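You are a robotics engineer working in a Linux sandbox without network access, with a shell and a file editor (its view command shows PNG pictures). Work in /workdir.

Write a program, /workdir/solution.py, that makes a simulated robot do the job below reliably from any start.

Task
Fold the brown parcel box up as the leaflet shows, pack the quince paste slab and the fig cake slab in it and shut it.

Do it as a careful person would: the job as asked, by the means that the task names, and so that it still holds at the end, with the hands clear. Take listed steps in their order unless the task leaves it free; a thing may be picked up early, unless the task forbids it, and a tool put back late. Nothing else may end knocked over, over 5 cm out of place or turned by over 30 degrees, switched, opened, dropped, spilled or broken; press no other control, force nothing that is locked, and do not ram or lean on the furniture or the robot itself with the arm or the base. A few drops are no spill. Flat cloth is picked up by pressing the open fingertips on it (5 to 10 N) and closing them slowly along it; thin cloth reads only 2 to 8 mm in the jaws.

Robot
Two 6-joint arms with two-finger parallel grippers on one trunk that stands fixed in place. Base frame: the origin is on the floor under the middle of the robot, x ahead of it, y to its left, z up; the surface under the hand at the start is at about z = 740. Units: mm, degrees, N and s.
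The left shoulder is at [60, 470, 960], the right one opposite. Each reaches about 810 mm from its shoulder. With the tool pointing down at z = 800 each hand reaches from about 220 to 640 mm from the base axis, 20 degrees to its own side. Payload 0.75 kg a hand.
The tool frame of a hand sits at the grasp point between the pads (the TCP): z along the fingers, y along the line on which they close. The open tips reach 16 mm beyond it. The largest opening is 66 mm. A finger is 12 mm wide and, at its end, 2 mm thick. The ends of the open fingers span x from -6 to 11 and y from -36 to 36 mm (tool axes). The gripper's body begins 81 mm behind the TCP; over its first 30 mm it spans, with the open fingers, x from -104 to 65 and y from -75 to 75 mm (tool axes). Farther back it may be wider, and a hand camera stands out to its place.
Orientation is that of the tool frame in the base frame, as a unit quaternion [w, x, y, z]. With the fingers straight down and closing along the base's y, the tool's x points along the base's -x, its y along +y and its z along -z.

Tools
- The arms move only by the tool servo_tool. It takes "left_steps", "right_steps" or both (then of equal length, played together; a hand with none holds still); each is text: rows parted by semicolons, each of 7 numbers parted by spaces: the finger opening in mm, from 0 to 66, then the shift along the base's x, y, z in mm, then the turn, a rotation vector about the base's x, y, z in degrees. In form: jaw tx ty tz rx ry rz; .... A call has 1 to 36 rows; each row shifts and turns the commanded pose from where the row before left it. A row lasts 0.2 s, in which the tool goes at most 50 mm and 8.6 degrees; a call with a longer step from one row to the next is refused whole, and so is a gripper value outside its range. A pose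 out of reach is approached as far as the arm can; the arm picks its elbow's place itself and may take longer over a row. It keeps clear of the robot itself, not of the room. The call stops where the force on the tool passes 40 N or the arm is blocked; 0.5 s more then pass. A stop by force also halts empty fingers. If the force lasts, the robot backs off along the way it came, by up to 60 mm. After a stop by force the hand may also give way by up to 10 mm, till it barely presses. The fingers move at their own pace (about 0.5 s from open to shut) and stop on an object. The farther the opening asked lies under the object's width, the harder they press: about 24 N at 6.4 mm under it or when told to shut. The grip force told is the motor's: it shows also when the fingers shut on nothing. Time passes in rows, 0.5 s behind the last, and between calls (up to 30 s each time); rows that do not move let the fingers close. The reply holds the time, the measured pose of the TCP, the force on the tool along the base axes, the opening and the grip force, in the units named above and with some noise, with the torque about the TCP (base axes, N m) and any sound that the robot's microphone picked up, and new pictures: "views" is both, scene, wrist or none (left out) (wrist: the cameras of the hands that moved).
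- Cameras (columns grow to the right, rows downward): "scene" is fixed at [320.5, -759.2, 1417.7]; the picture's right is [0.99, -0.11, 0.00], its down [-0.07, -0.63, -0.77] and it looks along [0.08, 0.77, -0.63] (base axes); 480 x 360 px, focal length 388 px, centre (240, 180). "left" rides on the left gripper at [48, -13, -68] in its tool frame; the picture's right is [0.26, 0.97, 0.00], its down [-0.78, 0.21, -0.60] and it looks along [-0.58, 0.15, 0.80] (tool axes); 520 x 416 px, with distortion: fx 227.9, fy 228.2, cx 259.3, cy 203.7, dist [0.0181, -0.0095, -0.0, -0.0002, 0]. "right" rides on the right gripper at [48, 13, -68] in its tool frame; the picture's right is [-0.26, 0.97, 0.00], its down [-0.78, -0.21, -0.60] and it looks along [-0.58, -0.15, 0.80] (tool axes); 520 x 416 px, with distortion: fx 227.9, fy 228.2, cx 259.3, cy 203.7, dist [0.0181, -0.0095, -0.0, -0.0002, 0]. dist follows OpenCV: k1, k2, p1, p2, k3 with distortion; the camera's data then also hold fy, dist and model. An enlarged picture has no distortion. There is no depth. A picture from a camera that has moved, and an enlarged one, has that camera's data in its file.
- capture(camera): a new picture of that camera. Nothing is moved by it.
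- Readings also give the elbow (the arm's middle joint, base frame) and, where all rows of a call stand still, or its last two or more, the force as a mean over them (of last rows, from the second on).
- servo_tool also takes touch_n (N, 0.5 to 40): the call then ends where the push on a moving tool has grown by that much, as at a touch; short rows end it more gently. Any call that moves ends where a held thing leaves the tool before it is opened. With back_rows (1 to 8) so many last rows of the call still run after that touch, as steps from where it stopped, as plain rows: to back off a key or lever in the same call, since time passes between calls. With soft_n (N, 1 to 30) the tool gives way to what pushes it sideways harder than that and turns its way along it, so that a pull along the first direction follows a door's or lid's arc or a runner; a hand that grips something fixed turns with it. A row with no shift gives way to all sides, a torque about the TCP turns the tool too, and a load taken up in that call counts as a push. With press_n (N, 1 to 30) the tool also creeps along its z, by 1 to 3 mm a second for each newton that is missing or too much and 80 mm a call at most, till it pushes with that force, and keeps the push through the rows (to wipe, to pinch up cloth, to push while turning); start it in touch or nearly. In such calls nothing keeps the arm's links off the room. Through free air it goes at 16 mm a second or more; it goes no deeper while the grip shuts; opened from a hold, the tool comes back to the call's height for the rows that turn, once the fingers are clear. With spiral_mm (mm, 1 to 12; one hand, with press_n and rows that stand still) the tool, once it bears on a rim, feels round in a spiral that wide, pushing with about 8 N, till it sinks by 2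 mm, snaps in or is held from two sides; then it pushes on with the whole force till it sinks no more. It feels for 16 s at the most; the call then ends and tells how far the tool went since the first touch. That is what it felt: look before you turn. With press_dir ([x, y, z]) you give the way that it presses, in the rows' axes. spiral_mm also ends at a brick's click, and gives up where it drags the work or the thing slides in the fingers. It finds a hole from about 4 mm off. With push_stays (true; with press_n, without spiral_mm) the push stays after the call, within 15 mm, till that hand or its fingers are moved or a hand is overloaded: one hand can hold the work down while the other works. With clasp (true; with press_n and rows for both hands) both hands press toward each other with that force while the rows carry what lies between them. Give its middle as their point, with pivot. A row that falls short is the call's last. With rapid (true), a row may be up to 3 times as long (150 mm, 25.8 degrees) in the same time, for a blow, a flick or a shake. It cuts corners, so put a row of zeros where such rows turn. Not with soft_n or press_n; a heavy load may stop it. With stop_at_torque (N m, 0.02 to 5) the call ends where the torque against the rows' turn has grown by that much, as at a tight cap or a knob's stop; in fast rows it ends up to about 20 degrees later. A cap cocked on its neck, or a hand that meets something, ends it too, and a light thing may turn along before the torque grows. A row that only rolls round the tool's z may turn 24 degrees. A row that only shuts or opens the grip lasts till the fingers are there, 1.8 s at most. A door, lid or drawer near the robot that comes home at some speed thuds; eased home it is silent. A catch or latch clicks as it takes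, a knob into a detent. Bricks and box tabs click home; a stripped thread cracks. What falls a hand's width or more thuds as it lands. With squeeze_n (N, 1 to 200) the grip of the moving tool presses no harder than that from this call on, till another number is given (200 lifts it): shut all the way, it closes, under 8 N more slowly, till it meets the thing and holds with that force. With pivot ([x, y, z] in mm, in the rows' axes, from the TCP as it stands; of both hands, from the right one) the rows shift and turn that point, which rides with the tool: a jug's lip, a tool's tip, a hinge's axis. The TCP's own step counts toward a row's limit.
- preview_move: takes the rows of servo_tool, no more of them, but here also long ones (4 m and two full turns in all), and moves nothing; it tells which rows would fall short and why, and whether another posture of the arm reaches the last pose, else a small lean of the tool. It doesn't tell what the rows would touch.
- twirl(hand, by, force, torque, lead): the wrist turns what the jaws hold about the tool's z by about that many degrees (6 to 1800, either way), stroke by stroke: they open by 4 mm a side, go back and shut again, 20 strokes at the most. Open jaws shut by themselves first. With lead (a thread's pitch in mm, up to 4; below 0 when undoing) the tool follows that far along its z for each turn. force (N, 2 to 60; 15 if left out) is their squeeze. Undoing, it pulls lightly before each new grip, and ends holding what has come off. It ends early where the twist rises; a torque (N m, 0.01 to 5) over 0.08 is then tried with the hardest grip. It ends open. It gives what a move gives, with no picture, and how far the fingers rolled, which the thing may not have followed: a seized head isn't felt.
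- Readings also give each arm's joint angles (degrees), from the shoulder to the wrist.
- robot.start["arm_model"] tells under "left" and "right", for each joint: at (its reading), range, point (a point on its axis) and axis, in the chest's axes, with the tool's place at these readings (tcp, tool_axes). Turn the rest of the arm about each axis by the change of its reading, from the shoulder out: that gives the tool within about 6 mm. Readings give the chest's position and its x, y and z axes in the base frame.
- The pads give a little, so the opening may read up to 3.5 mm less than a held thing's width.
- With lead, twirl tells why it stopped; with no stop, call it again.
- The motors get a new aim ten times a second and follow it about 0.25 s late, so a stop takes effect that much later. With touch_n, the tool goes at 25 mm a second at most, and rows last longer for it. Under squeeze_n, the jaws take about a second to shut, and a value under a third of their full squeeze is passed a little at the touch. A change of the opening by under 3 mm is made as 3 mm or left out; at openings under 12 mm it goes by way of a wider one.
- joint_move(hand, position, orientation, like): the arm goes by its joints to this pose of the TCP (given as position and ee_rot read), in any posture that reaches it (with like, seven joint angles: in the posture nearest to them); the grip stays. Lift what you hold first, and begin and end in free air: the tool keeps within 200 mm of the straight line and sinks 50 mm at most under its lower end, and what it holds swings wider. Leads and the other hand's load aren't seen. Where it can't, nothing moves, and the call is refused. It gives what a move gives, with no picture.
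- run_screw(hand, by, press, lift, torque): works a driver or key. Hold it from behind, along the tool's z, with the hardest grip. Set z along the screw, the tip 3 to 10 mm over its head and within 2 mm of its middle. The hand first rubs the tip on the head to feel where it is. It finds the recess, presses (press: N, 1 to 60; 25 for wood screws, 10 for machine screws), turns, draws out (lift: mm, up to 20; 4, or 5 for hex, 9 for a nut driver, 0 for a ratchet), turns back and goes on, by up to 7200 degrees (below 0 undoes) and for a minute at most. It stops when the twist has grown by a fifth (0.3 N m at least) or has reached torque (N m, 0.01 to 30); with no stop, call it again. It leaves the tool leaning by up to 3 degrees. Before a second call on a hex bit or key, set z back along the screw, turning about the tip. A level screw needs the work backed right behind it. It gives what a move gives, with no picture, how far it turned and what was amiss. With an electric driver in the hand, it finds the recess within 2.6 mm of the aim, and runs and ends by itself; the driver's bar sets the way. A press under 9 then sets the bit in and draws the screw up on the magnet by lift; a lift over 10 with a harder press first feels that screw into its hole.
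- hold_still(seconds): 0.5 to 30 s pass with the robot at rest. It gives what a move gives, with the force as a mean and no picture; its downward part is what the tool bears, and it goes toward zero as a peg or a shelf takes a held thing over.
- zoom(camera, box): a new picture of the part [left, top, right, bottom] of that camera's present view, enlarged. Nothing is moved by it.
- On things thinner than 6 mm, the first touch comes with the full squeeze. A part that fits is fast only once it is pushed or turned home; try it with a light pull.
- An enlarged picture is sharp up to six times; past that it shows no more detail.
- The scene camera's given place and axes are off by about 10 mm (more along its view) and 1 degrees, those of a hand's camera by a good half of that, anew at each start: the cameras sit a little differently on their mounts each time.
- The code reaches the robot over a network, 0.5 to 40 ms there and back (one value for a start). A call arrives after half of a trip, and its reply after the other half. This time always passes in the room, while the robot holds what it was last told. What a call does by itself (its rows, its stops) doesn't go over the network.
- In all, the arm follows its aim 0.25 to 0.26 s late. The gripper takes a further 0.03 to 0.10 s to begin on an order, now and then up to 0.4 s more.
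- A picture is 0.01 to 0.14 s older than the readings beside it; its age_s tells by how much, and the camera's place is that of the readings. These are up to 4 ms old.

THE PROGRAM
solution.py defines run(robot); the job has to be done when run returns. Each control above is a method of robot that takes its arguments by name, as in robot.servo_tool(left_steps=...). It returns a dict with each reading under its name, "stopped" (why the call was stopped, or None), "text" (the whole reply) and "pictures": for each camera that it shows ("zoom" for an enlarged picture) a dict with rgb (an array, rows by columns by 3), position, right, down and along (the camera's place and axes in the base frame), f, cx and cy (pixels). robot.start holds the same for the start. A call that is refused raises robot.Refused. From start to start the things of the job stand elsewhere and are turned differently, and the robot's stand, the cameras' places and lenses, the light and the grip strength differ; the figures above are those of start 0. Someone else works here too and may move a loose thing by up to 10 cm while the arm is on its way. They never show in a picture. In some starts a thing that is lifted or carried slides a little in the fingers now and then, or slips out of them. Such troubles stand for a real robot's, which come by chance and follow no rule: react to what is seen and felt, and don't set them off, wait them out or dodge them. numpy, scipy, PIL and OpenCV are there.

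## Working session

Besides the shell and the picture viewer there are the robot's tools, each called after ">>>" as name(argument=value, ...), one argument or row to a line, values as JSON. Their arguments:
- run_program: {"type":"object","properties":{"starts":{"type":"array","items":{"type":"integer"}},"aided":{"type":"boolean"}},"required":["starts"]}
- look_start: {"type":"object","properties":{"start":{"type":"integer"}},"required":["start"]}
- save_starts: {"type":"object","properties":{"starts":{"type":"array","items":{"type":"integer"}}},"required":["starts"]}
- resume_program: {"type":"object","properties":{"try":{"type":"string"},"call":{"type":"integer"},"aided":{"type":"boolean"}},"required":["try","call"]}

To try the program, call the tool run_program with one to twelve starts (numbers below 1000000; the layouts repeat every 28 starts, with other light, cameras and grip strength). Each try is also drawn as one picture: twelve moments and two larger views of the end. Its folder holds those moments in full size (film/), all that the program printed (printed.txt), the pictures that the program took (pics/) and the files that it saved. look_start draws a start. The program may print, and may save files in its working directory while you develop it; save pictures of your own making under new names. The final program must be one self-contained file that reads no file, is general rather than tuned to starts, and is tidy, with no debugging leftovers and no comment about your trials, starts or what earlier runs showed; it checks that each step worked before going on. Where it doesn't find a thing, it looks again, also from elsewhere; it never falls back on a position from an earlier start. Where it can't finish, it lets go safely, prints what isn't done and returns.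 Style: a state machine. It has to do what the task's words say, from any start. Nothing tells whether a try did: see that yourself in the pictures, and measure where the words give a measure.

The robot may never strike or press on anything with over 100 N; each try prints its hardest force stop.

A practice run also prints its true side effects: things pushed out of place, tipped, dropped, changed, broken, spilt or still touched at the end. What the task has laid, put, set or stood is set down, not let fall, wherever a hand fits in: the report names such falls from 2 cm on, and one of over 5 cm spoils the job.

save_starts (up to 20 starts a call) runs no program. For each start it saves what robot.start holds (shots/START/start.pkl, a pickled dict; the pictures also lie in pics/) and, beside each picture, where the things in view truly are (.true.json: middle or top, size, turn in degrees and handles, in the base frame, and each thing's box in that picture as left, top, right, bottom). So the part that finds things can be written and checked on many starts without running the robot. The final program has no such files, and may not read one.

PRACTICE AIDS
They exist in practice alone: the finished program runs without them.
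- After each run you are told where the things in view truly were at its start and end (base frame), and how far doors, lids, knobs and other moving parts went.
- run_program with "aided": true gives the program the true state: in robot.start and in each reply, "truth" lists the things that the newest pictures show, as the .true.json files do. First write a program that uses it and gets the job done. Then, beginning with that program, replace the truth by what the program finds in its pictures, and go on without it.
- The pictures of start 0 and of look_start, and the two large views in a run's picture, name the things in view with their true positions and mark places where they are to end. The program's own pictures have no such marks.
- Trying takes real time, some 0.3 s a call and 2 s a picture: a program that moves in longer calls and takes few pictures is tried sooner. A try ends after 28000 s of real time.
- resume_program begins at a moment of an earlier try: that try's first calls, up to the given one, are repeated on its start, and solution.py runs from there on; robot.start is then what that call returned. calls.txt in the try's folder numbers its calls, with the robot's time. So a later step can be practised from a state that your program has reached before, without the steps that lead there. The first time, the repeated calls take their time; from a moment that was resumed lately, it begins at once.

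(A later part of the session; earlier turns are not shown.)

>>> run_program(
  starts=[29,51,52,53,54,55,56,57,58,59,60,61],
  aided=true,
)

```text
start 29: the program ran to its end; ended at 689 s after 399 calls; force stops 0; side effects: none; picture: runs/110_start29/film.png
truly, at the start (base frame, mm): brown parcel box middle [334.0, -54.0, 741.0], turned -87.0 degrees; quince paste slab middle [351.0, 340.0, 750.0], turned 29.0 degrees; brown parcel box inside top [338.0, -53.0, 743.0], turned -87.0 degrees; fig cake slab middle [490.0, -339.0, 750.0], turned -94.0 degrees; brown parcel box right outer wall middle [341.0, -185.0, 741.0], turned to -0.0 degrees (shut 90.0, open 0.0); brown parcel box right wall top middle [343.0, -220.0, 741.0], turned to 0.0 degrees (shut 90.0, open 0.0); brown parcel box right back ear middle [428.0, -169.0, 741.0], turned to 0.0 degrees (shut 90.0, open 0.0); brown parcel box right inner wall middle [345.0, -256.0, 741.0], turned to 0.0 degrees (shut 90.0, open 0.0); brown parcel box right front ear middle [253.0, -178.0, 741.0], turned to -0.0 degrees (shut 90.0, open 0.0); brown parcel box back wall middle [423.0, -49.0, 741.0], turned to -0.0 degrees (shut 90.0, open 0.0); brown parcel box right lid wing middle [516.0, -155.0, 741.0], turned to 0.0 degrees (shut 90.0, open 0.0); brown parcel box left inner wall middle [323.0, 148.0, 741.0], turned to 0.0 degrees (shut 90.0, open 0.0); brown parcel box left wall top middle [325.0, 113.0, 741.0], turned to 0.0 degrees (shut 90.0, open 0.0); brown parcel box left outer wall middle [327.0, 77.0, 741.0], turned to -0.0 degrees (shut 90.0, open 0.0); brown parcel box front wall middle [245.0, -58.0, 741.0], turned to 0.0 degrees (shut 90.0, open 0.0); brown parcel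 box left back ear middle [415.0, 71.0, 741.0], turned to 0.0 degrees (shut 90.0, open 0.0)
truly, at the end (base frame, mm): brown parcel box right wall top middle [345.0, -222.0, 807.0], turned to 83.0 degrees (shut 90.0, open 0.0); brown parcel box left wall top middle [337.0, -32.0, 806.0], turned to 94.8 degrees (shut 90.0, open 0.0); brown parcel box right outer wall middle [346.0, -225.0, 774.0], turned to 89.6 degrees (shut 90.0, open 0.0); brown parcel box right lid wing middle [346.0, -212.0, 780.0], turned to 93.7 degrees (shut 90.0, open 0.0); brown parcel box right inner wall middle [345.0, -218.0, 775.0], turned to 96.3 degrees (shut 90.0, open 0.0); brown parcel box left outer wall middle [337.0, -28.0, 774.0], turned to 89.6 degrees (shut 90.0, open 0.0); brown parcel box left inner wall middle [338.0, -36.0, 774.0], turned to 84.6 degrees (shut 90.0, open 0.0); brown parcel box left lid wing middle [339.0, -44.0, 781.0], turned to 99.6 degrees (shut 90.0, open 0.0); brown parcel box lid middle [342.0, -127.0, 804.0], turned to 91.4 degrees (shut 90.0, open 0.0); brown parcel box front wall middle [285.0, -129.0, 774.0], turned to 89.3 degrees (shut 90.0, open 0.0); brown parcel box tuck flap middle [288.0, -129.0, 773.0], turned to 88.2 degrees (shut 90.0, open 0.0); brown parcel box back wall middle [397.0, -124.0, 774.0], turned to 91.0 degrees (shut 90.0, open 0.0)
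truly, parts that move: brown parcel box right outer wall turns from 90 (shut) to 0 (open) degrees: -0 at the start, -2.2 to 90.4 on the way, 89.6 at the end; brown parcel box right wall top turns from 90 (shut) to 0 (open) degrees: 0 at the start, -0.3 to 98.9 on the way, 83 at the end; brown parcel box right back ear turns from 90 (shut) to 0 (open) degrees: 0 at the start, 0 to 172 on the way, 89.5 at the end; brown parcel box right inner wall turns from 90 (shut) to 0 (open) degrees: 0 at the start, 0 to 107.8 on the way, 96.3 at the end; brown parcel box right front ear turns from 90 (shut) to 0 (open) degrees: -0 at the start, -22.1 to 172 on the way, 89.5 at the end; brown parcel box back wall turns from 90 (shut) to 0 (open) degrees: -0 at the start, -0 to 92.4 on the way, 91 at the end; brown parcel box right lid wing turns from 90 (shut) to 0 (open) degrees: 0 at the start, -0.4 to 172 on the way, 93.7 at the end; brown parcel box left inner wall turns from 90 (shut) to 0 (open) degrees: 0 at the start, 0 to 108.3 on the way, 84.6 at the end
The box is folded, packed and shut.

start 51: the program ran to its end; ended at 678 s after 395 calls; force stops 0; side effects: none; picture: runs/110_start51/film.png
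truly, at the start (base frame, mm): brown parcel box middle [309.0, 26.0, 741.0], turned -67.0 degrees; quince paste slab middle [472.0, 377.0, 750.0], turned 162.0 degrees; brown parcel box inside top [313.0, 28.0, 743.0], turned -67.0 degrees; fig cake slab middle [312.0, -262.0, 750.0], turned 79.0 degrees; brown parcel box left back ear middle [343.0, 171.0, 741.0], turned to 0.0 degrees (shut 90.0, open 0.0); brown parcel box left lid wing middle [428.0, 198.0, 741.0], turned to 0.0 degrees (shut 90.0, open 0.0); brown parcel box right outer wall middle [361.0, -94.0, 741.0], turned to -0.0 degrees (shut 90.0, open 0.0); brown parcel box right wall top middle [375.0, -127.0, 741.0], turned to 0.0 degrees (shut 90.0, open 0.0); brown parcel box right front ear middle [276.0, -118.0, 741.0], turned to -0.0 degrees (shut 90.0, open 0.0); brown parcel box left outer wall middle [258.0, 147.0, 741.0], turned to -0.0 degrees (shut 90.0, open 0.0); brown parcel box right back ear middle [437.0, -50.0, 741.0], turned to 0.0 degrees (shut 90.0, open 0.0); brown parcel box right inner wall middle [389.0, -160.0, 741.0], turned to 0.0 degrees (shut 90.0, open 0.0); brown parcel box left wall top middle [244.0, 180.0, 741.0], turned to 0.0 degrees (shut 90.0, open 0.0); brown parcel box left inner wall middle [230.0, 212.0, 741.0], turned to 0.0 degrees (shut 90.0, open 0.0); brown parcel box back wall middle [391.0, 61.0, 741.0], turned to -0.0 degrees (shut 90.0, open 0.0); brown parcel box front wall middle [228.0, -8.0, 741.0], turned to 0.0 degrees (shut 90.0, open 0.0)
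truly, at the end (base frame, mm): brown parcel box right wall top middle [334.0, -212.0, 807.0], turned to 87.3 degrees (shut 90.0, open 0.0); brown parcel box left wall top middle [326.0, -22.0, 806.0], turned to 94.2 degrees (shut 90.0, open 0.0); brown parcel box right outer wall middle [334.0, -216.0, 774.0], turned to 89.6 degrees (shut 90.0, open 0.0); brown parcel box right lid wing middle [335.0, -202.0, 780.0], turned to 94.0 degrees (shut 90.0, open 0.0); brown parcel box left outer wall middle [326.0, -19.0, 774.0], turned to 89.6 degrees (shut 90.0, open 0.0); brown parcel box right inner wall middle [334.0, -208.0, 775.0], turned to 92.0 degrees (shut 90.0, open 0.0); brown parcel box left lid wing middle [328.0, -33.0, 780.0], turned to 97.7 degrees (shut 90.0, open 0.0); brown parcel box left inner wall middle [327.0, -26.0, 774.0], turned to 85.2 degrees (shut 90.0, open 0.0); brown parcel box lid middle [331.0, -117.0, 804.0], turned to 91.4 degrees (shut 90.0, open 0.0); brown parcel box front wall middle [273.0, -119.0, 774.0], turned to 89.3 degrees (shut 90.0, open 0.0); brown parcel box tuck flap middle [276.0, -119.0, 773.0], turned to 88.2 degrees (shut 90.0, open 0.0); brown parcel box back wall middle [386.0, -115.0, 774.0], turned to 91.0 degrees (shut 90.0, open 0.0)
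truly, parts that move: brown parcel box left back ear turns from 90 (shut) to 0 (open) degrees: 0 at the start, 0 to 172 on the way, 89.5 at the end; brown parcel box left lid wing turns from 90 (shut) to 0 (open) degrees: 0 at the start, 0 to 172 on the way, 97.7 at the end; brown parcel box right outer wall turns from 90 (shut) to 0 (open) degrees: -0 at the start, -2.7 to 90.4 on the way, 89.6 at the end; brown parcel box right wall top turns from 90 (shut) to 0 (open) degrees: 0 at the start, -0.1 to 98.5 on the way, 87.3 at the end; brown parcel box right front ear turns from 90 (shut) to 0 (open) degrees: -0 at the start, -21.4 to 172 on the way, 89.5 at the end; brown parcel box left outer wall turns from 90 (shut) to 0 (open) degrees: -0 at the start, -0 to 90.4 on the way, 89.6 at the end; brown parcel box right back ear turns from 90 (shut) to 0 (open) degrees: 0 at the start, 0 to 172 on the way, 89.5 at the end; brown parcel box right inner wall turns from 90 (shut) to 0 (open) degrees: 0 at the start, 0 to 108.7 on the way, 92 at the end
The box is folded, packed and shut.

start 52: the program ran to its end; ended at 739 s after 431 calls; force stops 0; side effects: none; picture: runs/110_start52/film.png
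truly, at the start (base frame, mm): brown parcel box middle [321.0, 7.0, 741.0], turned -102.0 degrees; quince paste slab middle [347.0, 306.0, 750.0], turned -134.0 degrees; brown parcel box inside top [325.0, 6.0, 743.0], turned -102.0 degrees; fig cake slab middle [452.0, -274.0, 750.0], turned -135.0 degrees; brown parcel box left outer wall middle [348.0, 135.0, 741.0], turned to -0.0 degrees (shut 90.0, open 0.0); brown parcel box left wall top middle [355.0, 170.0, 741.0], turned to 0.0 degrees (shut 90.0, open 0.0); brown parcel box left front ear middle [260.0, 142.0, 741.0], turned to -0.0 degrees (shut 90.0, open 0.0); brown parcel box left inner wall middle [363.0, 205.0, 741.0], turned to 0.0 degrees (shut 90.0, open 0.0); brown parcel box left back ear middle [432.0, 106.0, 741.0], turned to 0.0 degrees (shut 90.0, open 0.0); brown parcel box front wall middle [234.0, 25.0, 741.0], turned to 0.0 degrees (shut 90.0, open 0.0); brown parcel box right outer wall middle [294.0, -121.0, 741.0], turned to -0.0 degrees (shut 90.0, open 0.0); brown parcel box back wall middle [408.0, -11.0, 741.0], turned to -0.0 degrees (shut 90.0, open 0.0); brown parcel box right wall top middle [287.0, -156.0, 741.0], turned to 0.0 degrees (shut 90.0, open 0.0); brown parcel box right front ear middle [211.0, -93.0, 741.0], turned to -0.0 degrees (shut 90.0, open 0.0); brown parcel box right inner wall middle [280.0, -191.0, 741.0], turned to 0.0 degrees (shut 90.0, open 0.0); brown parcel box left lid wing middle [517.0, 79.0, 741.0], turned to 0.0 degrees (shut 90.0, open 0.0)
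truly, at the end (base frame, mm): brown parcel box right wall top middle [335.0, -220.0, 807.0], turned to 84.2 degrees (shut 90.0, open 0.0); brown parcel box left wall top middle [333.0, -29.0, 806.0], turned to 94.4 degrees (shut 90.0, open 0.0); brown parcel box right outer wall middle [335.0, -223.0, 774.0], turned to 89.6 degrees (shut 90.0, open 0.0); brown parcel box left outer wall middle [333.0, -26.0, 774.0], turned to 89.6 degrees (shut 90.0, open 0.0); brown parcel box right lid wing middle [336.0, -210.0, 780.0], turned to 93.8 degrees (shut 90.0, open 0.0); brown parcel box right inner wall middle [334.0, -216.0, 775.0], turned to 95.1 degrees (shut 90.0, open 0.0); brown parcel box left inner wall middle [333.0, -33.0, 774.0], turned to 84.9 degrees (shut 90.0, open 0.0); brown parcel box left lid wing middle [334.0, -41.0, 780.0], turned to 99.2 degrees (shut 90.0, open 0.0); brown parcel box lid middle [334.0, -124.0, 804.0], turned to 91.5 degrees (shut 90.0, open 0.0); brown parcel box front wall middle [277.0, -125.0, 774.0], turned to 89.3 degrees (shut 90.0, open 0.0); brown parcel box tuck flap middle [280.0, -125.0, 773.0], turned to 88.1 degrees (shut 90.0, open 0.0); brown parcel box back wall middle [390.0, -124.0, 774.0], turned to 90.9 degrees (shut 90.0, open 0.0)
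truly, parts that move: brown parcel box left outer wall turns from 90 (shut) to 0 (open) degrees: -0 at the start, -0 to 90.4 on the way, 89.6 at the end; brown parcel box left wall top turns from 90 (shut) to 0 (open) degrees: 0 at the start, 0 to 98.6 on the way, 94.4 at the end; brown parcel box left front ear turns from 90 (shut) to 0 (open) degrees: -0 at the start, -17.6 to 172 on the way, 89.5 at the end; brown parcel box left inner wall turns from 90 (shut) to 0 (open) degrees: 0 at the start, -0.1 to 109.5 on the way, 84.9 at the end; brown parcel box left back ear turns from 90 (shut) to 0 (open) degrees: 0 at the start, 0 to 172 on the way, 89.5 at the end; brown parcel box front wall turns from 90 (shut) to 0 (open) degrees: 0 at the start, 0 to 143.7 on the way, 89.3 at the end; brown parcel box right outer wall turns from 90 (shut) to 0 (open) degrees: -0 at the start, -2.9 to 90.4 on the way, 89.6 at the end; brown parcel box back wall turns from 90 (shut) to 0 (open) degrees: -0 at the start, -0 to 92.4 on the way, 90.9 at the end
quince paste slab out of the way: the quince paste slab is not in the fingers
fig cake slab packed: the fig cake slab is not in the fingers
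fig cake slab packed: the fig cake slab is not in the fingers
The box is folded, packed and shut.

start 53: the program ran to its end; ended at 716 s after 407 calls; force stops 0; side effects: none; picture: runs/110_start53/film.png
truly, at the start (base frame, mm): brown parcel box middle [336.0, -10.0, 741.0], turned -120.0 degrees; quince paste slab middle [440.0, 335.0, 750.0], turned 20.0 degrees; brown parcel box inside top [339.0, -12.0, 743.0], turned -120.0 degrees; fig cake slab middle [566.0, -344.0, 750.0], turned 138.0 degrees; brown parcel box right back ear middle [352.0, -158.0, 741.0], turned to 0.0 degrees (shut 90.0, open 0.0); brown parcel box right outer wall middle [271.0, -124.0, 741.0], turned to -0.0 degrees (shut 90.0, open 0.0); brown parcel box right wall top middle [253.0, -155.0, 741.0], turned to 0.0 degrees (shut 90.0, open 0.0); brown parcel box left front ear middle [319.0, 137.0, 741.0], turned to -0.0 degrees (shut 90.0, open 0.0); brown parcel box front wall middle [259.0, 34.0, 741.0], turned to 0.0 degrees (shut 90.0, open 0.0); brown parcel box right inner wall middle [236.0, -186.0, 741.0], turned to 0.0 degrees (shut 90.0, open 0.0); brown parcel box right lid wing middle [434.0, -195.0, 741.0], turned to 0.0 degrees (shut 90.0, open 0.0); brown parcel box back wall middle [413.0, -55.0, 741.0], turned to -0.0 degrees (shut 90.0, open 0.0); brown parcel box right front ear middle [200.0, -71.0, 741.0], turned to -0.0 degrees (shut 90.0, open 0.0); brown parcel box left outer wall middle [401.0, 103.0, 741.0], turned to -0.0 degrees (shut 90.0, open 0.0); brown parcel box lid middle [489.0, -98.0, 741.0], turned to -0.0 degrees (shut 90.0, open 0.0); brown parcel box left wall top middle [419.0, 134.0, 741.0], turned to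 0.0 degrees (shut 90.0, open 0.0)
truly, at the end (base frame, mm): brown parcel box left wall top middle [340.0, -26.0, 806.0], turned to 94.7 degrees (shut 90.0, open 0.0); brown parcel box right wall top middle [353.0, -216.0, 807.0], turned to 81.7 degrees (shut 90.0, open 0.0); brown parcel box left outer wall middle [340.0, -23.0, 774.0], turned to 89.6 degrees (shut 90.0, open 0.0); brown parcel box right outer wall middle [353.0, -219.0, 774.0], turned to 89.6 degrees (shut 90.0, open 0.0); brown parcel box left inner wall middle [341.0, -30.0, 774.0], turned to 84.6 degrees (shut 90.0, open 0.0); brown parcel box left lid wing middle [342.0, -38.0, 781.0], turned to 100.2 degrees (shut 90.0, open 0.0); brown parcel box right lid wing middle [353.0, -206.0, 780.0], turned to 94.1 degrees (shut 90.0, open 0.0); brown parcel box right inner wall middle [353.0, -212.0, 776.0], turned to 97.6 degrees (shut 90.0, open 0.0); brown parcel box lid middle [347.0, -121.0, 804.0], turned to 91.2 degrees (shut 90.0, open 0.0); brown parcel box front wall middle [290.0, -125.0, 774.0], turned to 89.2 degrees (shut 90.0, open 0.0); brown parcel box tuck flap middle [293.0, -125.0, 773.0], turned to 88.4 degrees (shut 90.0, open 0.0); brown parcel box back wall middle [402.0, -117.0, 774.0], turned to 91.2 degrees (shut 90.0, open 0.0)
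truly, parts that move: brown parcel box right back ear turns from 90 (shut) to 0 (open) degrees: 0 at the start, 0 to 172 on the way, 89.5 at the end; brown parcel box right outer wall turns from 90 (shut) to 0 (open) degrees: -0 at the start, -2.2 to 90.4 on the way, 89.6 at the end; brown parcel box right wall top turns from 90 (shut) to 0 (open) degrees: 0 at the start, -0.1 to 98.4 on the way, 81.7 at the end; brown parcel box left front ear turns from 90 (shut) to 0 (open) degrees: -0 at the start, -20.2 to 172 on the way, 89.5 at the end; brown parcel box front wall turns from 90 (shut) to 0 (open) degrees: 0 at the start, 0 to 145 on the way, 89.2 at the end; brown parcel box right inner wall turns from 90 (shut) to 0 (open) degrees: 0 at the start, 0 to 109.3 on the way, 97.6 at the end; brown parcel box right lid wing turns from 90 (shut) to 0 (open) degrees: 0 at the start, -1.1 to 172 on the way, 94.1 at the end; brown parcel box back wall turns from 90 (shut) to 0 (open) degrees: -0 at the start, -0 to 92.4 on the way, 91.2 at the end
The box is folded, packed and shut.

start 54: the program ran to its end; ended at 687 s after 394 calls; force stops 0; side effects: none; picture: runs/110_start54/film.png
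truly, at the start (base frame, mm): brown parcel box middle [320.0, -4.0, 741.0], turned -118.0 degrees; quince paste slab middle [451.0, 351.0, 750.0], turned 135.0 degrees; brown parcel box inside top [324.0, -6.0, 743.0], turned -118.0 degrees; fig cake slab middle [587.0, -351.0, 750.0], turned -100.0 degrees; brown parcel box front wall middle [242.0, 37.0, 741.0], turned to 0.0 degrees (shut 90.0, open 0.0); brown parcel box left front ear middle [298.0, 143.0, 741.0], turned to -0.0 degrees (shut 90.0, open 0.0); brown parcel box left outer wall middle [381.0, 112.0, 741.0], turned to -0.0 degrees (shut 90.0, open 0.0); brown parcel box left wall top middle [398.0, 144.0, 741.0], turned to 0.0 degrees (shut 90.0, open 0.0); brown parcel box left inner wall middle [414.0, 175.0, 741.0], turned to 0.0 degrees (shut 90.0, open 0.0); brown parcel box right front ear middle [187.0, -69.0, 741.0], turned to -0.0 degrees (shut 90.0, open 0.0); brown parcel box left back ear middle [453.0, 62.0, 741.0], turned to 0.0 degrees (shut 90.0, open 0.0); brown parcel box back wall middle [399.0, -45.0, 741.0], turned to -0.0 degrees (shut 90.0, open 0.0); brown parcel box right outer wall middle [259.0, -120.0, 741.0], turned to -0.0 degrees (shut 90.0, open 0.0); brown parcel box right wall top middle [242.0, -152.0, 741.0], turned to 0.0 degrees (shut 90.0, open 0.0); brown parcel box right back ear middle [342.0, -151.0, 741.0], turned to 0.0 degrees (shut 90.0, open 0.0); brown parcel box left lid wing middle [528.0, 12.0, 741.0], turned to 0.0 degrees (shut 90.0, open 0.0)
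truly, at the end (base frame, mm): brown parcel box right wall top middle [345.0, -211.0, 807.0], turned to 81.7 degrees (shut 90.0, open 0.0); brown parcel box left wall top middle [342.0, -21.0, 806.0], turned to 93.7 degrees (shut 90.0, open 0.0); brown parcel box left outer wall middle [342.0, -18.0, 774.0], turned to 89.6 degrees (shut 90.0, open 0.0); brown parcel box right outer wall middle [345.0, -215.0, 774.0], turned to 89.6 degrees (shut 90.0, open 0.0); brown parcel box right lid wing middle [346.0, -202.0, 780.0], turned to 91.6 degrees (shut 90.0, open 0.0); brown parcel box right inner wall middle [345.0, -207.0, 776.0], turned to 97.6 degrees (shut 90.0, open 0.0); brown parcel box left lid wing middle [344.0, -32.0, 780.0], turned to 98.0 degrees (shut 90.0, open 0.0); brown parcel box left inner wall middle [343.0, -25.0, 774.0], turned to 85.6 degrees (shut 90.0, open 0.0); brown parcel box lid middle [344.0, -116.0, 804.0], turned to 91.5 degrees (shut 90.0, open 0.0); brown parcel box front wall middle [287.0, -117.0, 774.0], turned to 89.3 degrees (shut 90.0, open 0.0); brown parcel box tuck flap middle [290.0, -117.0, 773.0], turned to 88.1 degrees (shut 90.0, open 0.0); brown parcel box back wall middle [400.0, -115.0, 774.0], turned to 90.9 degrees (shut 90.0, open 0.0)
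truly, parts that move: brown parcel box front wall turns from 90 (shut) to 0 (open) degrees: 0 at the start, 0 to 145 on the way, 89.3 at the end; brown parcel box left front ear turns from 90 (shut) to 0 (open) degrees: -0 at the start, -20.8 to 172 on the way, 89.5 at the end; brown parcel box left outer wall turns from 90 (shut) to 0 (open) degrees: -0 at the start, -0 to 90.7 on the way, 89.6 at the end; brown parcel box left wall top turns from 90 (shut) to 0 (open) degrees: 0 at the start, 0 to 97.8 on the way, 93.7 at the end; brown parcel box left inner wall turns from 90 (shut) to 0 (open) degrees: 0 at the start, 0 to 109.8 on the way, 85.6 at the end; brown parcel box right front ear turns from 90 (shut) to 0 (open) degrees: -0 at the start, -20.8 to 172 on the way, 89.5 at the end; brown parcel box left back ear turns from 90 (shut) to 0 (open) degrees: 0 at the start, 0 to 172 on the way, 89.5 at the end; brown parcel box back wall turns from 90 (shut) to 0 (open) degrees: -0 at the start, -0 to 92.4 on the way, 90.9 at the end
fig cake slab out of the way: the fig cake slab is not where it was
The box is folded, packed and shut.

start 55: the program ran to its end; ended at 703 s after 399 calls; force stops 0; side effects: none; picture: runs/110_start55/film.png
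truly, at the start (base frame, mm): brown parcel box middle [293.0, -139.0, 741.0], turned -99.0 degrees; quince paste slab middle [508.0, 264.0, 750.0], turned 53.0 degrees; brown parcel box inside top [297.0, -139.0, 743.0], turned -99.0 degrees; fig cake slab middle [395.0, -464.0, 750.0], turned 92.0 degrees; brown parcel box left wall top middle [318.0, 26.0, 741.0], turned to 0.0 degrees (shut 90.0, open 0.0); brown parcel box left inner wall middle [323.0, 61.0, 741.0], turned to 0.0 degrees (shut 90.0, open 0.0); brown parcel box left outer wall middle [312.0, -9.0, 741.0], turned to -0.0 degrees (shut 90.0, open 0.0); brown parcel box left back ear middle [397.0, -33.0, 741.0], turned to 0.0 degrees (shut 90.0, open 0.0); brown parcel box right back ear middle [362.0, -270.0, 741.0], turned to 0.0 degrees (shut 90.0, open 0.0); brown parcel box left front ear middle [224.0, -7.0, 741.0], turned to -0.0 degrees (shut 90.0, open 0.0); brown parcel box left lid wing middle [484.0, -55.0, 741.0], turned to 0.0 degrees (shut 90.0, open 0.0); brown parcel box right outer wall middle [273.0, -268.0, 741.0], turned to -0.0 degrees (shut 90.0, open 0.0); brown parcel box right lid wing middle [451.0, -275.0, 741.0], turned to 0.0 degrees (shut 90.0, open 0.0); brown parcel box right wall top middle [268.0, -304.0, 741.0], turned to 0.0 degrees (shut 90.0, open 0.0); brown parcel box back wall middle [381.0, -152.0, 741.0], turned to -0.0 degrees (shut 90.0, open 0.0); brown parcel box right inner wall middle [263.0, -339.0, 741.0], turned to 0.0 degrees (shut 90.0, open 0.0)
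truly, at the end (base frame, mm): brown parcel box right wall top middle [351.0, -223.0, 807.0], turned to 90.3 degrees (shut 90.0, open 0.0); brown parcel box left wall top middle [337.0, -34.0, 806.0], turned to 93.9 degrees (shut 90.0, open 0.0); brown parcel box right outer wall middle [351.0, -227.0, 774.0], turned to 89.6 degrees (shut 90.0, open 0.0); brown parcel box right lid wing middle [352.0, -214.0, 780.0], turned to 93.2 degrees (shut 90.0, open 0.0); brown parcel box left outer wall middle [337.0, -30.0, 774.0], turned to 89.6 degrees (shut 90.0, open 0.0); brown parcel box right inner wall middle [351.0, -220.0, 774.0], turned to 89.0 degrees (shut 90.0, open 0.0); brown parcel box left inner wall middle [337.0, -37.0, 774.0], turned to 85.5 degrees (shut 90.0, open 0.0); brown parcel box left lid wing middle [339.0, -46.0, 781.0], turned to 100.6 degrees (shut 90.0, open 0.0); brown parcel box lid middle [345.0, -128.0, 804.0], turned to 91.5 degrees (shut 90.0, open 0.0); brown parcel box front wall middle [287.0, -133.0, 774.0], turned to 89.3 degrees (shut 90.0, open 0.0); brown parcel box tuck flap middle [290.0, -133.0, 773.0], turned to 88.1 degrees (shut 90.0, open 0.0); brown parcel box back wall middle [400.0, -124.0, 774.0], turned to 91.0 degrees (shut 90.0, open 0.0)
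truly, parts that move: brown parcel box left wall top turns from 90 (shut) to 0 (open) degrees: 0 at the start, 0 to 98.3 on the way, 93.9 at the end; brown parcel box left inner wall turns from 90 (shut) to 0 (open) degrees: 0 at the start, -0.1 to 109.8 on the way, 85.5 at the end; brown parcel box left outer wall turns from 90 (shut) to 0 (open) degrees: -0 at the start, -0 to 90.4 on the way, 89.6 at the end; brown parcel box left back ear turns from 90 (shut) to 0 (open) degrees: 0 at the start, 0 to 172 on the way, 89.5 at the end; brown parcel box right back ear turns from 90 (shut) to 0 (open) degrees: 0 at the start, 0 to 172 on the way, 89.5 at the end; brown parcel box left front ear turns from 90 (shut) to 0 (open) degrees: -0 at the start, -20.3 to 172 on the way, 89.5 at the end; brown parcel box left lid wing turns from 90 (shut) to 0 (open) degrees: 0 at the start, -0.1 to 172 on the way, 100.6 at the end; brown parcel box right outer wall turns from 90 (shut) to 0 (open) degrees: -0 at the start, -2.2 to 90.4 on the way, 89.6 at the end
quince paste slab out of the way: the quince paste slab is not where it was
The box is folded, packed and shut.

start 56: the program ran to its end; ended at 680 s after 395 calls; force stops 0; side effects: none; picture: runs/110_start56/film.png
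truly, at the start (base frame, mm): brown parcel box middle [331.0, 38.0, 741.0], turned -89.0 degrees; quince paste slab middle [463.0, 295.0, 750.0], turned -106.0 degrees; brown parcel box inside top [335.0, 38.0, 743.0], turned -89.0 degrees; fig cake slab middle [377.0, -335.0, 750.0], turned -114.0 degrees; brown parcel box left wall top middle [327.0, 205.0, 741.0], turned to 0.0 degrees (shut 90.0, open 0.0); brown parcel box right wall top middle [334.0, -129.0, 741.0], turned to 0.0 degrees (shut 90.0, open 0.0); brown parcel box left outer wall middle [328.0, 169.0, 741.0], turned to -0.0 degrees (shut 90.0, open 0.0); brown parcel box right inner wall middle [335.0, -164.0, 741.0], turned to 0.0 degrees (shut 90.0, open 0.0); brown parcel box left inner wall middle [326.0, 240.0, 741.0], turned to 0.0 degrees (shut 90.0, open 0.0); brown parcel box right outer wall middle [334.0, -93.0, 741.0], turned to -0.0 degrees (shut 90.0, open 0.0); brown parcel box left back ear middle [416.0, 160.0, 741.0], turned to 0.0 degrees (shut 90.0, open 0.0); brown parcel box right front ear middle [246.0, -84.0, 741.0], turned to -0.0 degrees (shut 90.0, open 0.0); brown parcel box right back ear middle [421.0, -80.0, 741.0], turned to 0.0 degrees (shut 90.0, open 0.0); brown parcel box left front ear middle [241.0, 156.0, 741.0], turned to -0.0 degrees (shut 90.0, open 0.0); brown parcel box left lid wing middle [505.0, 153.0, 741.0], turned to 0.0 degrees (shut 90.0, open 0.0); brown parcel box back wall middle [420.0, 40.0, 741.0], turned to -0.0 degrees (shut 90.0, open 0.0)
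truly, at the end (base frame, mm): brown parcel box right wall top middle [337.0, -219.0, 807.0], turned to 88.3 degrees (shut 90.0, open 0.0); brown parcel box left wall top middle [328.0, -29.0, 806.0], turned to 94.5 degrees (shut 90.0, open 0.0); brown parcel box right outer wall middle [337.0, -222.0, 774.0], turned to 89.6 degrees (shut 90.0, open 0.0); brown parcel box right lid wing middle [338.0, -209.0, 780.0], turned to 94.9 degrees (shut 90.0, open 0.0); brown parcel box right inner wall middle [337.0, -215.0, 775.0], turned to 91.1 degrees (shut 90.0, open 0.0); brown parcel box left outer wall middle [328.0, -26.0, 774.0], turned to 89.6 degrees (shut 90.0, open 0.0); brown parcel box left lid wing middle [330.0, -40.0, 780.0], turned to 97.5 degrees (shut 90.0, open 0.0); brown parcel box left inner wall middle [329.0, -33.0, 774.0], turned to 84.9 degrees (shut 90.0, open 0.0); brown parcel box lid middle [333.0, -124.0, 804.0], turned to 91.4 degrees (shut 90.0, open 0.0); brown parcel box front wall middle [276.0, -126.0, 774.0], turned to 89.4 degrees (shut 90.0, open 0.0); brown parcel box tuck flap middle [279.0, -126.0, 773.0], turned to 88.2 degrees (shut 90.0, open 0.0); brown parcel box back wall middle [388.0, -122.0, 774.0], turned to 91.0 degrees (shut 90.0, open 0.0)
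truly, parts that move: brown parcel box left wall top turns from 90 (shut) to 0 (open) degrees: 0 at the start, 0 to 98.1 on the way, 94.5 at the end; brown parcel box right wall top turns from 90 (shut) to 0 (open) degrees: 0 at the start, 0 to 98.9 on the way, 88.3 at the end; brown parcel box left outer wall turns from 90 (shut) to 0 (open) degrees: -0 at the start, -0 to 90.4 on the way, 89.6 at the end; brown parcel box right inner wall turns from 90 (shut) to 0 (open) degrees: 0 at the start, -0.1 to 108.2 on the way, 91.1 at the end; brown parcel box left inner wall turns from 90 (shut) to 0 (open) degrees: 0 at the start, 0 to 107.9 on the way, 84.9 at the end; brown parcel box right outer wall turns from 90 (shut) to 0 (open) degrees: -0 at the start, -2.2 to 90.4 on the way, 89.6 at the end; brown parcel box left back ear turns from 90 (shut) to 0 (open) degrees: 0 at the start, 0 to 172 on the way, 89.5 at the end; brown parcel box right front ear turns from 90 (shut) to 0 (open) degrees: -0 at the start, -20.4 to 172 on the way, 89.5 at the end
The box is folded, packed and shut.

start 57: the program ran to its end; ended at 703 s after 423 calls; force stops 0; side effects: none; picture: runs/110_start57/film.png
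truly, at the start (base frame, mm): brown parcel box middle [334.0, -54.0, 741.0], turned -87.0 degrees; quince paste slab middle [351.0, 340.0, 750.0], turned 29.0 degrees; brown parcel box inside top [338.0, -54.0, 743.0], turned -87.0 degrees; fig cake slab middle [489.0, -339.0, 750.0], turned -94.0 degrees; brown parcel box left outer wall middle [327.0, 77.0, 741.0], turned to -0.0 degrees (shut 90.0, open 0.0); brown parcel box left wall top middle [325.0, 113.0, 741.0], turned to 0.0 degrees (shut 90.0, open 0.0); brown parcel box left inner wall middle [323.0, 148.0, 741.0], turned to 0.0 degrees (shut 90.0, open 0.0); brown parcel box left back ear middle [415.0, 71.0, 741.0], turned to 0.0 degrees (shut 90.0, open 0.0); brown parcel box left front ear middle [240.0, 61.0, 741.0], turned to -0.0 degrees (shut 90.0, open 0.0); brown parcel box back wall middle [423.0, -49.0, 741.0], turned to -0.0 degrees (shut 90.0, open 0.0); brown parcel box left lid wing middle [504.0, 66.0, 741.0], turned to 0.0 degrees (shut 90.0, open 0.0); brown parcel box right outer wall middle [341.0, -185.0, 741.0], turned to -0.0 degrees (shut 90.0, open 0.0); brown parcel box front wall middle [245.0, -59.0, 741.0], turned to 0.0 degrees (shut 90.0, open 0.0); brown parcel box right front ear middle [253.0, -178.0, 741.0], turned to -0.0 degrees (shut 90.0, open 0.0); brown parcel box right wall top middle [343.0, -220.0, 741.0], turned to 0.0 degrees (shut 90.0, open 0.0); brown parcel box right back ear middle [428.0, -169.0, 741.0], turned to 0.0 degrees (shut 90.0, open 0.0)
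truly, at the end (base frame, mm): brown parcel box right wall top middle [349.0, -217.0, 807.0], turned to 84.2 degrees (shut 90.0, open 0.0); brown parcel box left wall top middle [340.0, -27.0, 806.0], turned to 93.7 degrees (shut 90.0, open 0.0); brown parcel box right outer wall middle [349.0, -220.0, 774.0], turned to 89.6 degrees (shut 90.0, open 0.0); brown parcel box left outer wall middle [339.0, -23.0, 774.0], turned to 89.6 degrees (shut 90.0, open 0.0); brown parcel box right lid wing middle [350.0, -207.0, 780.0], turned to 92.5 degrees (shut 90.0, open 0.0); brown parcel box right inner wall middle [349.0, -213.0, 775.0], turned to 95.1 degrees (shut 90.0, open 0.0); brown parcel box left inner wall middle [340.0, -30.0, 774.0], turned to 85.6 degrees (shut 90.0, open 0.0); brown parcel box left lid wing middle [342.0, -39.0, 781.0], turned to 99.7 degrees (shut 90.0, open 0.0); brown parcel box lid middle [345.0, -122.0, 804.0], turned to 91.5 degrees (shut 90.0, open 0.0); brown parcel box front wall middle [288.0, -124.0, 774.0], turned to 89.4 degrees (shut 90.0, open 0.0); brown parcel box tuck flap middle [291.0, -124.0, 773.0], turned to 88.1 degrees (shut 90.0, open 0.0); brown parcel box back wall middle [400.0, -119.0, 774.0], turned to 90.9 degrees (shut 90.0, open 0.0)
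truly, parts that move: brown parcel box left outer wall turns from 90 (shut) to 0 (open) degrees: -0 at the start, -0 to 90.4 on the way, 89.6 at the end; brown parcel box left wall top turns from 90 (shut) to 0 (open) degrees: 0 at the start, 0 to 94.9 on the way, 93.7 at the end; brown parcel box left inner wall turns from 90 (shut) to 0 (open) degrees: 0 at the start, 0 to 112.7 on the way, 85.6 at the end; brown parcel box left back ear turns from 90 (shut) to 0 (open) degrees: 0 at the start, 0 to 172 on the way, 89.5 at the end; brown parcel box left front ear turns from 90 (shut) to 0 (open) degrees: -0 at the start, -20.4 to 172 on the way, 89.5 at the end; brown parcel box back wall turns from 90 (shut) to 0 (open) degrees: -0 at the start, -0 to 92.4 on the way, 90.9 at the end; brown parcel box left lid wing turns from 90 (shut) to 0 (open) degrees: 0 at the start, -2.6 to 172 on the way, 99.7 at the end; brown parcel box right outer wall turns from 90 (shut) to 0 (open) degrees: -0 at the start, -3.2 to 90.4 on the way, 89.6 at the end
The box is folded, packed and shut.

start 58: the program ran to its end; ended at 687 s after 396 calls; force stops 0; side effects: none; picture: runs/110_start58/film.png
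truly, at the start (base frame, mm): brown parcel box middle [335.0, 85.0, 741.0], turned -80.0 degrees; quince paste slab middle [417.0, 397.0, 750.0], turned -151.0 degrees; brown parcel box inside top [339.0, 86.0, 743.0], turned -80.0 degrees; fig cake slab middle [507.0, -218.0, 750.0], turned -39.0 degrees; brown parcel box left wall top middle [306.0, 249.0, 741.0], turned to 0.0 degrees (shut 90.0, open 0.0); brown parcel box left outer wall middle [312.0, 214.0, 741.0], turned to -0.0 degrees (shut 90.0, open 0.0); brown parcel box right front ear middle [269.0, -48.0, 741.0], turned to -0.0 degrees (shut 90.0, open 0.0); brown parcel box left inner wall middle [300.0, 284.0, 741.0], turned to 0.0 degrees (shut 90.0, open 0.0); brown parcel box left back ear middle [401.0, 218.0, 741.0], turned to 0.0 degrees (shut 90.0, open 0.0); brown parcel box right outer wall middle [357.0, -44.0, 741.0], turned to -0.0 degrees (shut 90.0, open 0.0); brown parcel box right wall top middle [363.0, -80.0, 741.0], turned to 0.0 degrees (shut 90.0, open 0.0); brown parcel box right inner wall middle [369.0, -114.0, 741.0], turned to 0.0 degrees (shut 90.0, open 0.0); brown parcel box left front ear middle [228.0, 188.0, 741.0], turned to -0.0 degrees (shut 90.0, open 0.0); brown parcel box left lid wing middle [490.0, 224.0, 741.0], turned to 0.0 degrees (shut 90.0, open 0.0); brown parcel box front wall middle [247.0, 70.0, 741.0], turned to 0.0 degrees (shut 90.0, open 0.0); brown parcel box back wall middle [423.0, 100.0, 741.0], turned to -0.0 degrees (shut 90.0, open 0.0)
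truly, at the end (base frame, mm): brown parcel box right wall top middle [346.0, -215.0, 807.0], turned to 81.0 degrees (shut 90.0, open 0.0); brown parcel box left wall top middle [343.0, -24.0, 806.0], turned to 94.8 degrees (shut 90.0, open 0.0); brown parcel box left outer wall middle [343.0, -21.0, 774.0], turned to 89.6 degrees (shut 90.0, open 0.0); brown parcel box right outer wall middle [346.0, -218.0, 774.0], turned to 89.6 degrees (shut 90.0, open 0.0); brown parcel box right lid wing middle [347.0, -205.0, 780.0], turned to 94.3 degrees (shut 90.0, open 0.0); brown parcel box right inner wall middle [346.0, -211.0, 776.0], turned to 98.2 degrees (shut 90.0, open 0.0); brown parcel box left lid wing middle [344.0, -36.0, 780.0], turned to 99.0 degrees (shut 90.0, open 0.0); brown parcel box left inner wall middle [343.0, -28.0, 774.0], turned to 84.5 degrees (shut 90.0, open 0.0); brown parcel box lid middle [345.0, -120.0, 804.0], turned to 91.2 degrees (shut 90.0, open 0.0); brown parcel box front wall middle [287.0, -120.0, 774.0], turned to 89.2 degrees (shut 90.0, open 0.0); brown parcel box tuck flap middle [290.0, -120.0, 773.0], turned to 88.4 degrees (shut 90.0, open 0.0); brown parcel box back wall middle [400.0, -119.0, 774.0], turned to 91.2 degrees (shut 90.0, open 0.0)
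truly, parts that move: brown parcel box left wall top turns from 90 (shut) to 0 (open) degrees: 0 at the start, 0 to 98.2 on the way, 94.8 at the end; brown parcel box left outer wall turns from 90 (shut) to 0 (open) degrees: -0 at the start, -0 to 90.4 on the way, 89.6 at the end; brown parcel box right front ear turns from 90 (shut) to 0 (open) degrees: -0 at the start, -19.2 to 172 on the way, 89.5 at the end; brown parcel box left inner wall turns from 90 (shut) to 0 (open) degrees: 0 at the start, 0 to 105.4 on the way, 84.5 at the end; brown parcel box left back ear turns from 90 (shut) to 0 (open) degrees: 0 at the start, 0 to 172 on the way, 89.5 at the end; brown parcel box right outer wall turns from 90 (shut) to 0 (open) degrees: -0 at the start, -2.4 to 90.4 on the way, 89.6 at the end; brown parcel box right wall top turns from 90 (shut) to 0 (open) degrees: 0 at the start, -0.1 to 98.6 on the way, 81 at the end; brown parcel box right inner wall turns from 90 (shut) to 0 (open) degrees: 0 at the start, -0.1 to 109.7 on the way, 98.2 at the end
fig cake slab packed: the fig cake slab is not in the fingers
The box is folded, packed and shut.

start 59: the program ran to its end; ended at 756 s after 430 calls; force stops 0; side effects: none; picture: runs/110_start59/film.png
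truly, at the start (base frame, mm): brown parcel box middle [338.0, -7.0, 741.0], turned -56.0 degrees; quince paste slab middle [312.0, 343.0, 750.0], turned 80.0 degrees; brown parcel box inside top [342.0, -5.0, 743.0], turned -56.0 degrees; fig cake slab middle [529.0, -360.0, 750.0], turned -68.0 degrees; brown parcel box left back ear middle [345.0, 141.0, 741.0], turned to 0.0 degrees (shut 90.0, open 0.0); brown parcel box left outer wall middle [266.0, 102.0, 741.0], turned to -0.0 degrees (shut 90.0, open 0.0); brown parcel box left wall top middle [246.0, 132.0, 741.0], turned to 0.0 degrees (shut 90.0, open 0.0); brown parcel box right front ear middle [331.0, -156.0, 741.0], turned to -0.0 degrees (shut 90.0, open 0.0); brown parcel box back wall middle [413.0, 42.0, 741.0], turned to -0.0 degrees (shut 90.0, open 0.0); brown parcel box left lid wing middle [424.0, 183.0, 741.0], turned to 0.0 degrees (shut 90.0, open 0.0); brown parcel box left inner wall middle [227.0, 161.0, 741.0], turned to 0.0 degrees (shut 90.0, open 0.0); brown parcel box right outer wall middle [411.0, -116.0, 741.0], turned to -0.0 degrees (shut 90.0, open 0.0); brown parcel box front wall middle [264.0, -56.0, 741.0], turned to 0.0 degrees (shut 90.0, open 0.0); brown parcel box lid middle [485.0, 90.0, 741.0], turned to -0.0 degrees (shut 90.0, open 0.0); brown parcel box right wall top middle [430.0, -146.0, 741.0], turned to 0.0 degrees (shut 90.0, open 0.0); brown parcel box left front ear middle [199.0, 45.0, 741.0], turned to -0.0 degrees (shut 90.0, open 0.0)
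truly, at the end (base frame, mm): brown parcel box middle [381.0, -129.0, 741.0], turned -92.0 degrees; quince paste slab middle [380.0, -93.0, 753.0], turned 0.0 degrees; fig cake slab middle [375.0, -168.0, 753.0], turned -3.0 degrees; brown parcel box right lid wing middle [374.0, -215.0, 819.0], turned to 91.6 degrees (shut 90.0, open 0.0); brown parcel box right wall top middle [377.0, -224.0, 807.0], turned to 83.0 degrees (shut 90.0, open 0.0); brown parcel box left lid wing middle [380.0, -45.0, 819.0], turned to 99.1 degrees (shut 90.0, open 0.0); brown parcel box left wall top middle [384.0, -34.0, 806.0], turned to 93.7 degrees (shut 90.0, open 0.0); brown parcel box right outer wall middle [377.0, -227.0, 774.0], turned to 89.6 degrees (shut 90.0, open 0.0); brown parcel box left outer wall middle [384.0, -30.0, 774.0], turned to 89.6 degrees (shut 90.0, open 0.0); brown parcel box right inner wall middle [377.0, -220.0, 775.0], turned to 96.3 degrees (shut 90.0, open 0.0); brown parcel box tuck flap middle [318.0, -127.0, 862.0], turned to 51.1 degrees (shut 90.0, open 0.0); brown parcel box lid middle [391.0, -129.0, 838.0], turned to 53.5 degrees (shut 90.0, open 0.0); brown parcel box front wall middle [325.0, -127.0, 774.0], turned to 90.8 degrees (shut 90.0, open 0.0); brown parcel box back wall middle [436.0, -131.0, 774.0], turned to 91.2 degrees (shut 90.0, open 0.0)
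truly, parts that move: brown parcel box left back ear turns from 90 (shut) to 0 (open) degrees: 0 at the start, 0 to 172 on the way, 89.5 at the end; brown parcel box left outer wall turns from 90 (shut) to 0 (open) degrees: -0 at the start, -0 to 90.4 on the way, 89.6 at the end; brown parcel box left wall top turns from 90 (shut) to 0 (open) degrees: 0 at the start, 0 to 98.1 on the way, 93.7 at the end; brown parcel box right front ear turns from 90 (shut) to 0 (open) degrees: -0 at the start, -19 to 172 on the way, 89.5 at the end; brown parcel box back wall turns from 90 (shut) to 0 (open) degrees: -0 at the start, -0 to 92.4 on the way, 91.2 at the end; brown parcel box left lid wing turns from 90 (shut) to 0 (open) degrees: 0 at the start, 0 to 172 on the way, 99.1 at the end; brown parcel box left inner wall turns from 90 (shut) to 0 (open) degrees: 0 at the start, 0 to 109.1 on the way, 85.7 at the end; brown parcel box right outer wall turns from 90 (shut) to 0 (open) degrees: -0 at the start, -2.2 to 90.4 on the way, 89.6 at the end
DEV STOP lid shut

start 60: the program ran to its end; ended at 659 s after 376 calls; force stops 0; side effects: none; picture: runs/110_start60/film.png
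truly, at the start (base frame, mm): brown parcel box middle [288.0, 38.0, 741.0], turned -74.0 degrees; quince paste slab middle [460.0, 358.0, 750.0], turned -72.0 degrees; brown parcel box inside top [292.0, 39.0, 743.0], turned -74.0 degrees; fig cake slab middle [436.0, -198.0, 750.0], turned -145.0 degrees; brown parcel box right outer wall middle [323.0, -88.0, 741.0], turned to -0.0 degrees (shut 90.0, open 0.0); brown parcel box right wall top middle [333.0, -123.0, 741.0], turned to 0.0 degrees (shut 90.0, open 0.0); brown parcel box right back ear middle [405.0, -54.0, 741.0], turned to 0.0 degrees (shut 90.0, open 0.0); brown parcel box right inner wall middle [343.0, -156.0, 741.0], turned to 0.0 degrees (shut 90.0, open 0.0); brown parcel box right front ear middle [236.0, -101.0, 741.0], turned to -0.0 degrees (shut 90.0, open 0.0); brown parcel box back wall middle [374.0, 62.0, 741.0], turned to -0.0 degrees (shut 90.0, open 0.0); brown parcel box right lid wing middle [488.0, -21.0, 741.0], turned to 0.0 degrees (shut 90.0, open 0.0); brown parcel box front wall middle [203.0, 15.0, 741.0], turned to 0.0 degrees (shut 90.0, open 0.0); brown parcel box left back ear middle [341.0, 177.0, 741.0], turned to 0.0 degrees (shut 90.0, open 0.0); brown parcel box left outer wall middle [253.0, 164.0, 741.0], turned to -0.0 degrees (shut 90.0, open 0.0); brown parcel box left wall top middle [244.0, 199.0, 741.0], turned to 0.0 degrees (shut 90.0, open 0.0); brown parcel box lid middle [458.0, 86.0, 741.0], turned to -0.0 degrees (shut 90.0, open 0.0)
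truly, at the end (base frame, mm): brown parcel box right wall top middle [346.0, -210.0, 806.0], turned to 90.5 degrees (shut 90.0, open 0.0); brown parcel box left wall top middle [355.0, -19.0, 806.0], turned to 93.8 degrees (shut 90.0, open 0.0); brown parcel box right outer wall middle [346.0, -213.0, 774.0], turned to 89.6 degrees (shut 90.0, open 0.0); brown parcel box right lid wing middle [348.0, -199.0, 780.0], turned to 95.4 degrees (shut 90.0, open 0.0); brown parcel box right inner wall middle [346.0, -206.0, 774.0], turned to 88.9 degrees (shut 90.0, open 0.0); brown parcel box left outer wall middle [355.0, -16.0, 774.0], turned to 89.6 degrees (shut 90.0, open 0.0); brown parcel box left inner wall middle [355.0, -23.0, 774.0], turned to 85.6 degrees (shut 90.0, open 0.0); brown parcel box left lid wing middle [356.0, -31.0, 780.0], turned to 98.7 degrees (shut 90.0, open 0.0); brown parcel box lid middle [351.0, -115.0, 804.0], turned to 91.5 degrees (shut 90.0, open 0.0); brown parcel box front wall middle [294.0, -112.0, 774.0], turned to 89.3 degrees (shut 90.0, open 0.0); brown parcel box tuck flap middle [297.0, -112.0, 773.0], turned to 88.1 degrees (shut 90.0, open 0.0); brown parcel box back wall middle [406.0, -117.0, 774.0], turned to 90.9 degrees (shut 90.0, open 0.0); leaflet middle [729.0, 57.0, 873.0], turned -100.0 degrees
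truly, parts that move: brown parcel box right outer wall turns from 90 (shut) to 0 (open) degrees: -0 at the start, -2.8 to 90.4 on the way, 89.6 at the end; brown parcel box right wall top turns from 90 (shut) to 0 (open) degrees: 0 at the start, -0.4 to 98.7 on the way, 90.5 at the end; brown parcel box right back ear turns from 90 (shut) to 0 (open) degrees: 0 at the start, 0 to 172 on the way, 89.5 at the end; brown parcel box right inner wall turns from 90 (shut) to 0 (open) degrees: 0 at the start, 0 to 108.4 on the way, 88.9 at the end; brown parcel box right front ear turns from 90 (shut) to 0 (open) degrees: -0 at the start, -16 to 172 on the way, 89.5 at the end; brown parcel box back wall turns from 90 (shut) to 0 (open) degrees: -0 at the start, -0 to 92.4 on the way, 90.9 at the end; brown parcel box right lid wing turns from 90 (shut) to 0 (open) degrees: 0 at the start, -0.5 to 172 on the way, 95.4 at the end; brown parcel box front wall turns from 90 (shut) to 0 (open) degrees: 0 at the start, 0 to 143 on the way, 89.3 at the end
The box is folded, packed and shut.

start 61: the program ran to its end; ended at 674 s after 390 calls; force stops 0; side effects: none; picture: runs/110_start61/film.png
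truly, at the start (base frame, mm): brown parcel box middle [361.0, -56.0, 741.0], turned -80.0 degrees; quince paste slab middle [363.0, 244.0, 750.0], turned 140.0 degrees; brown parcel box inside top [365.0, -56.0, 743.0], turned -80.0 degrees; fig cake slab middle [427.0, -387.0, 750.0], turned 132.0 degrees; brown parcel box left wall top middle [334.0, 108.0, 741.0], turned to 0.0 degrees (shut 90.0, open 0.0); brown parcel box left outer wall middle [340.0, 73.0, 741.0], turned to -0.0 degrees (shut 90.0, open 0.0); brown parcel box left inner wall middle [328.0, 143.0, 741.0], turned to 0.0 degrees (shut 90.0, open 0.0); brown parcel box left back ear middle [428.0, 77.0, 741.0], turned to 0.0 degrees (shut 90.0, open 0.0); brown parcel box right wall top middle [389.0, -221.0, 741.0], turned to 0.0 degrees (shut 90.0, open 0.0); brown parcel box left front ear middle [255.0, 48.0, 741.0], turned to -0.0 degrees (shut 90.0, open 0.0); brown parcel box right outer wall middle [383.0, -185.0, 741.0], turned to -0.0 degrees (shut 90.0, open 0.0); brown parcel box right inner wall middle [395.0, -256.0, 741.0], turned to 0.0 degrees (shut 90.0, open 0.0); brown parcel box right front ear middle [295.0, -189.0, 741.0], turned to -0.0 degrees (shut 90.0, open 0.0); brown parcel box right back ear middle [468.0, -160.0, 741.0], turned to 0.0 degrees (shut 90.0, open 0.0); brown parcel box left lid wing middle [517.0, 82.0, 741.0], turned to 0.0 degrees (shut 90.0, open 0.0); brown parcel box back wall middle [449.0, -42.0, 741.0], turned to -0.0 degrees (shut 90.0, open 0.0)
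truly, at the end (base frame, mm): brown parcel box right wall top middle [343.0, -218.0, 807.0], turned to 82.0 degrees (shut 90.0, open 0.0); brown parcel box left wall top middle [342.0, -28.0, 806.0], turned to 94.1 degrees (shut 90.0, open 0.0); brown parcel box right outer wall middle [343.0, -221.0, 774.0], turned to 89.6 degrees (shut 90.0, open 0.0); brown parcel box left outer wall middle [342.0, -24.0, 774.0], turned to 89.6 degrees (shut 90.0, open 0.0); brown parcel box right lid wing middle [344.0, -209.0, 780.0], turned to 93.0 degrees (shut 90.0, open 0.0); brown parcel box right inner wall middle [343.0, -214.0, 775.0], turned to 97.3 degrees (shut 90.0, open 0.0); brown parcel box left inner wall middle [342.0, -31.0, 774.0], turned to 85.3 degrees (shut 90.0, open 0.0); brown parcel box left lid wing middle [343.0, -40.0, 781.0], turned to 100.1 degrees (shut 90.0, open 0.0); brown parcel box lid middle [342.0, -123.0, 804.0], turned to 91.3 degrees (shut 90.0, open 0.0); brown parcel box front wall middle [285.0, -123.0, 774.0], turned to 89.2 degrees (shut 90.0, open 0.0); brown parcel box tuck flap middle [288.0, -123.0, 773.0], turned to 88.3 degrees (shut 90.0, open 0.0); brown parcel box back wall middle [398.0, -123.0, 774.0], turned to 91.1 degrees (shut 90.0, open 0.0)
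truly, parts that move: brown parcel box left wall top turns from 90 (shut) to 0 (open) degrees: 0 at the start, 0 to 98.7 on the way, 94.1 at the end; brown parcel box left outer wall turns from 90 (shut) to 0 (open) degrees: -0 at the start, -0 to 90.4 on the way, 89.6 at the end; brown parcel box left inner wall turns from 90 (shut) to 0 (open) degrees: 0 at the start, -0.1 to 111.3 on the way, 85.3 at the end; brown parcel box left back ear turns from 90 (shut) to 0 (open) degrees: 0 at the start, 0 to 172 on the way, 89.5 at the end; brown parcel box right wall top turns from 90 (shut) to 0 (open) degrees: 0 at the start, -0.4 to 98.3 on the way, 82 at the end; brown parcel box left front ear turns from 90 (shut) to 0 (open) degrees: -0 at the start, -19.1 to 172 on the way, 89.5 at the end; brown parcel box right outer wall turns from 90 (shut) to 0 (open) degrees: -0 at the start, -3 to 90.4 on the way, 89.6 at the end; brown parcel box right inner wall turns from 90 (shut) to 0 (open) degrees: 0 at the start, 0 to 109.6 on the way, 97.3 at the end
The box is folded, packed and shut.
```

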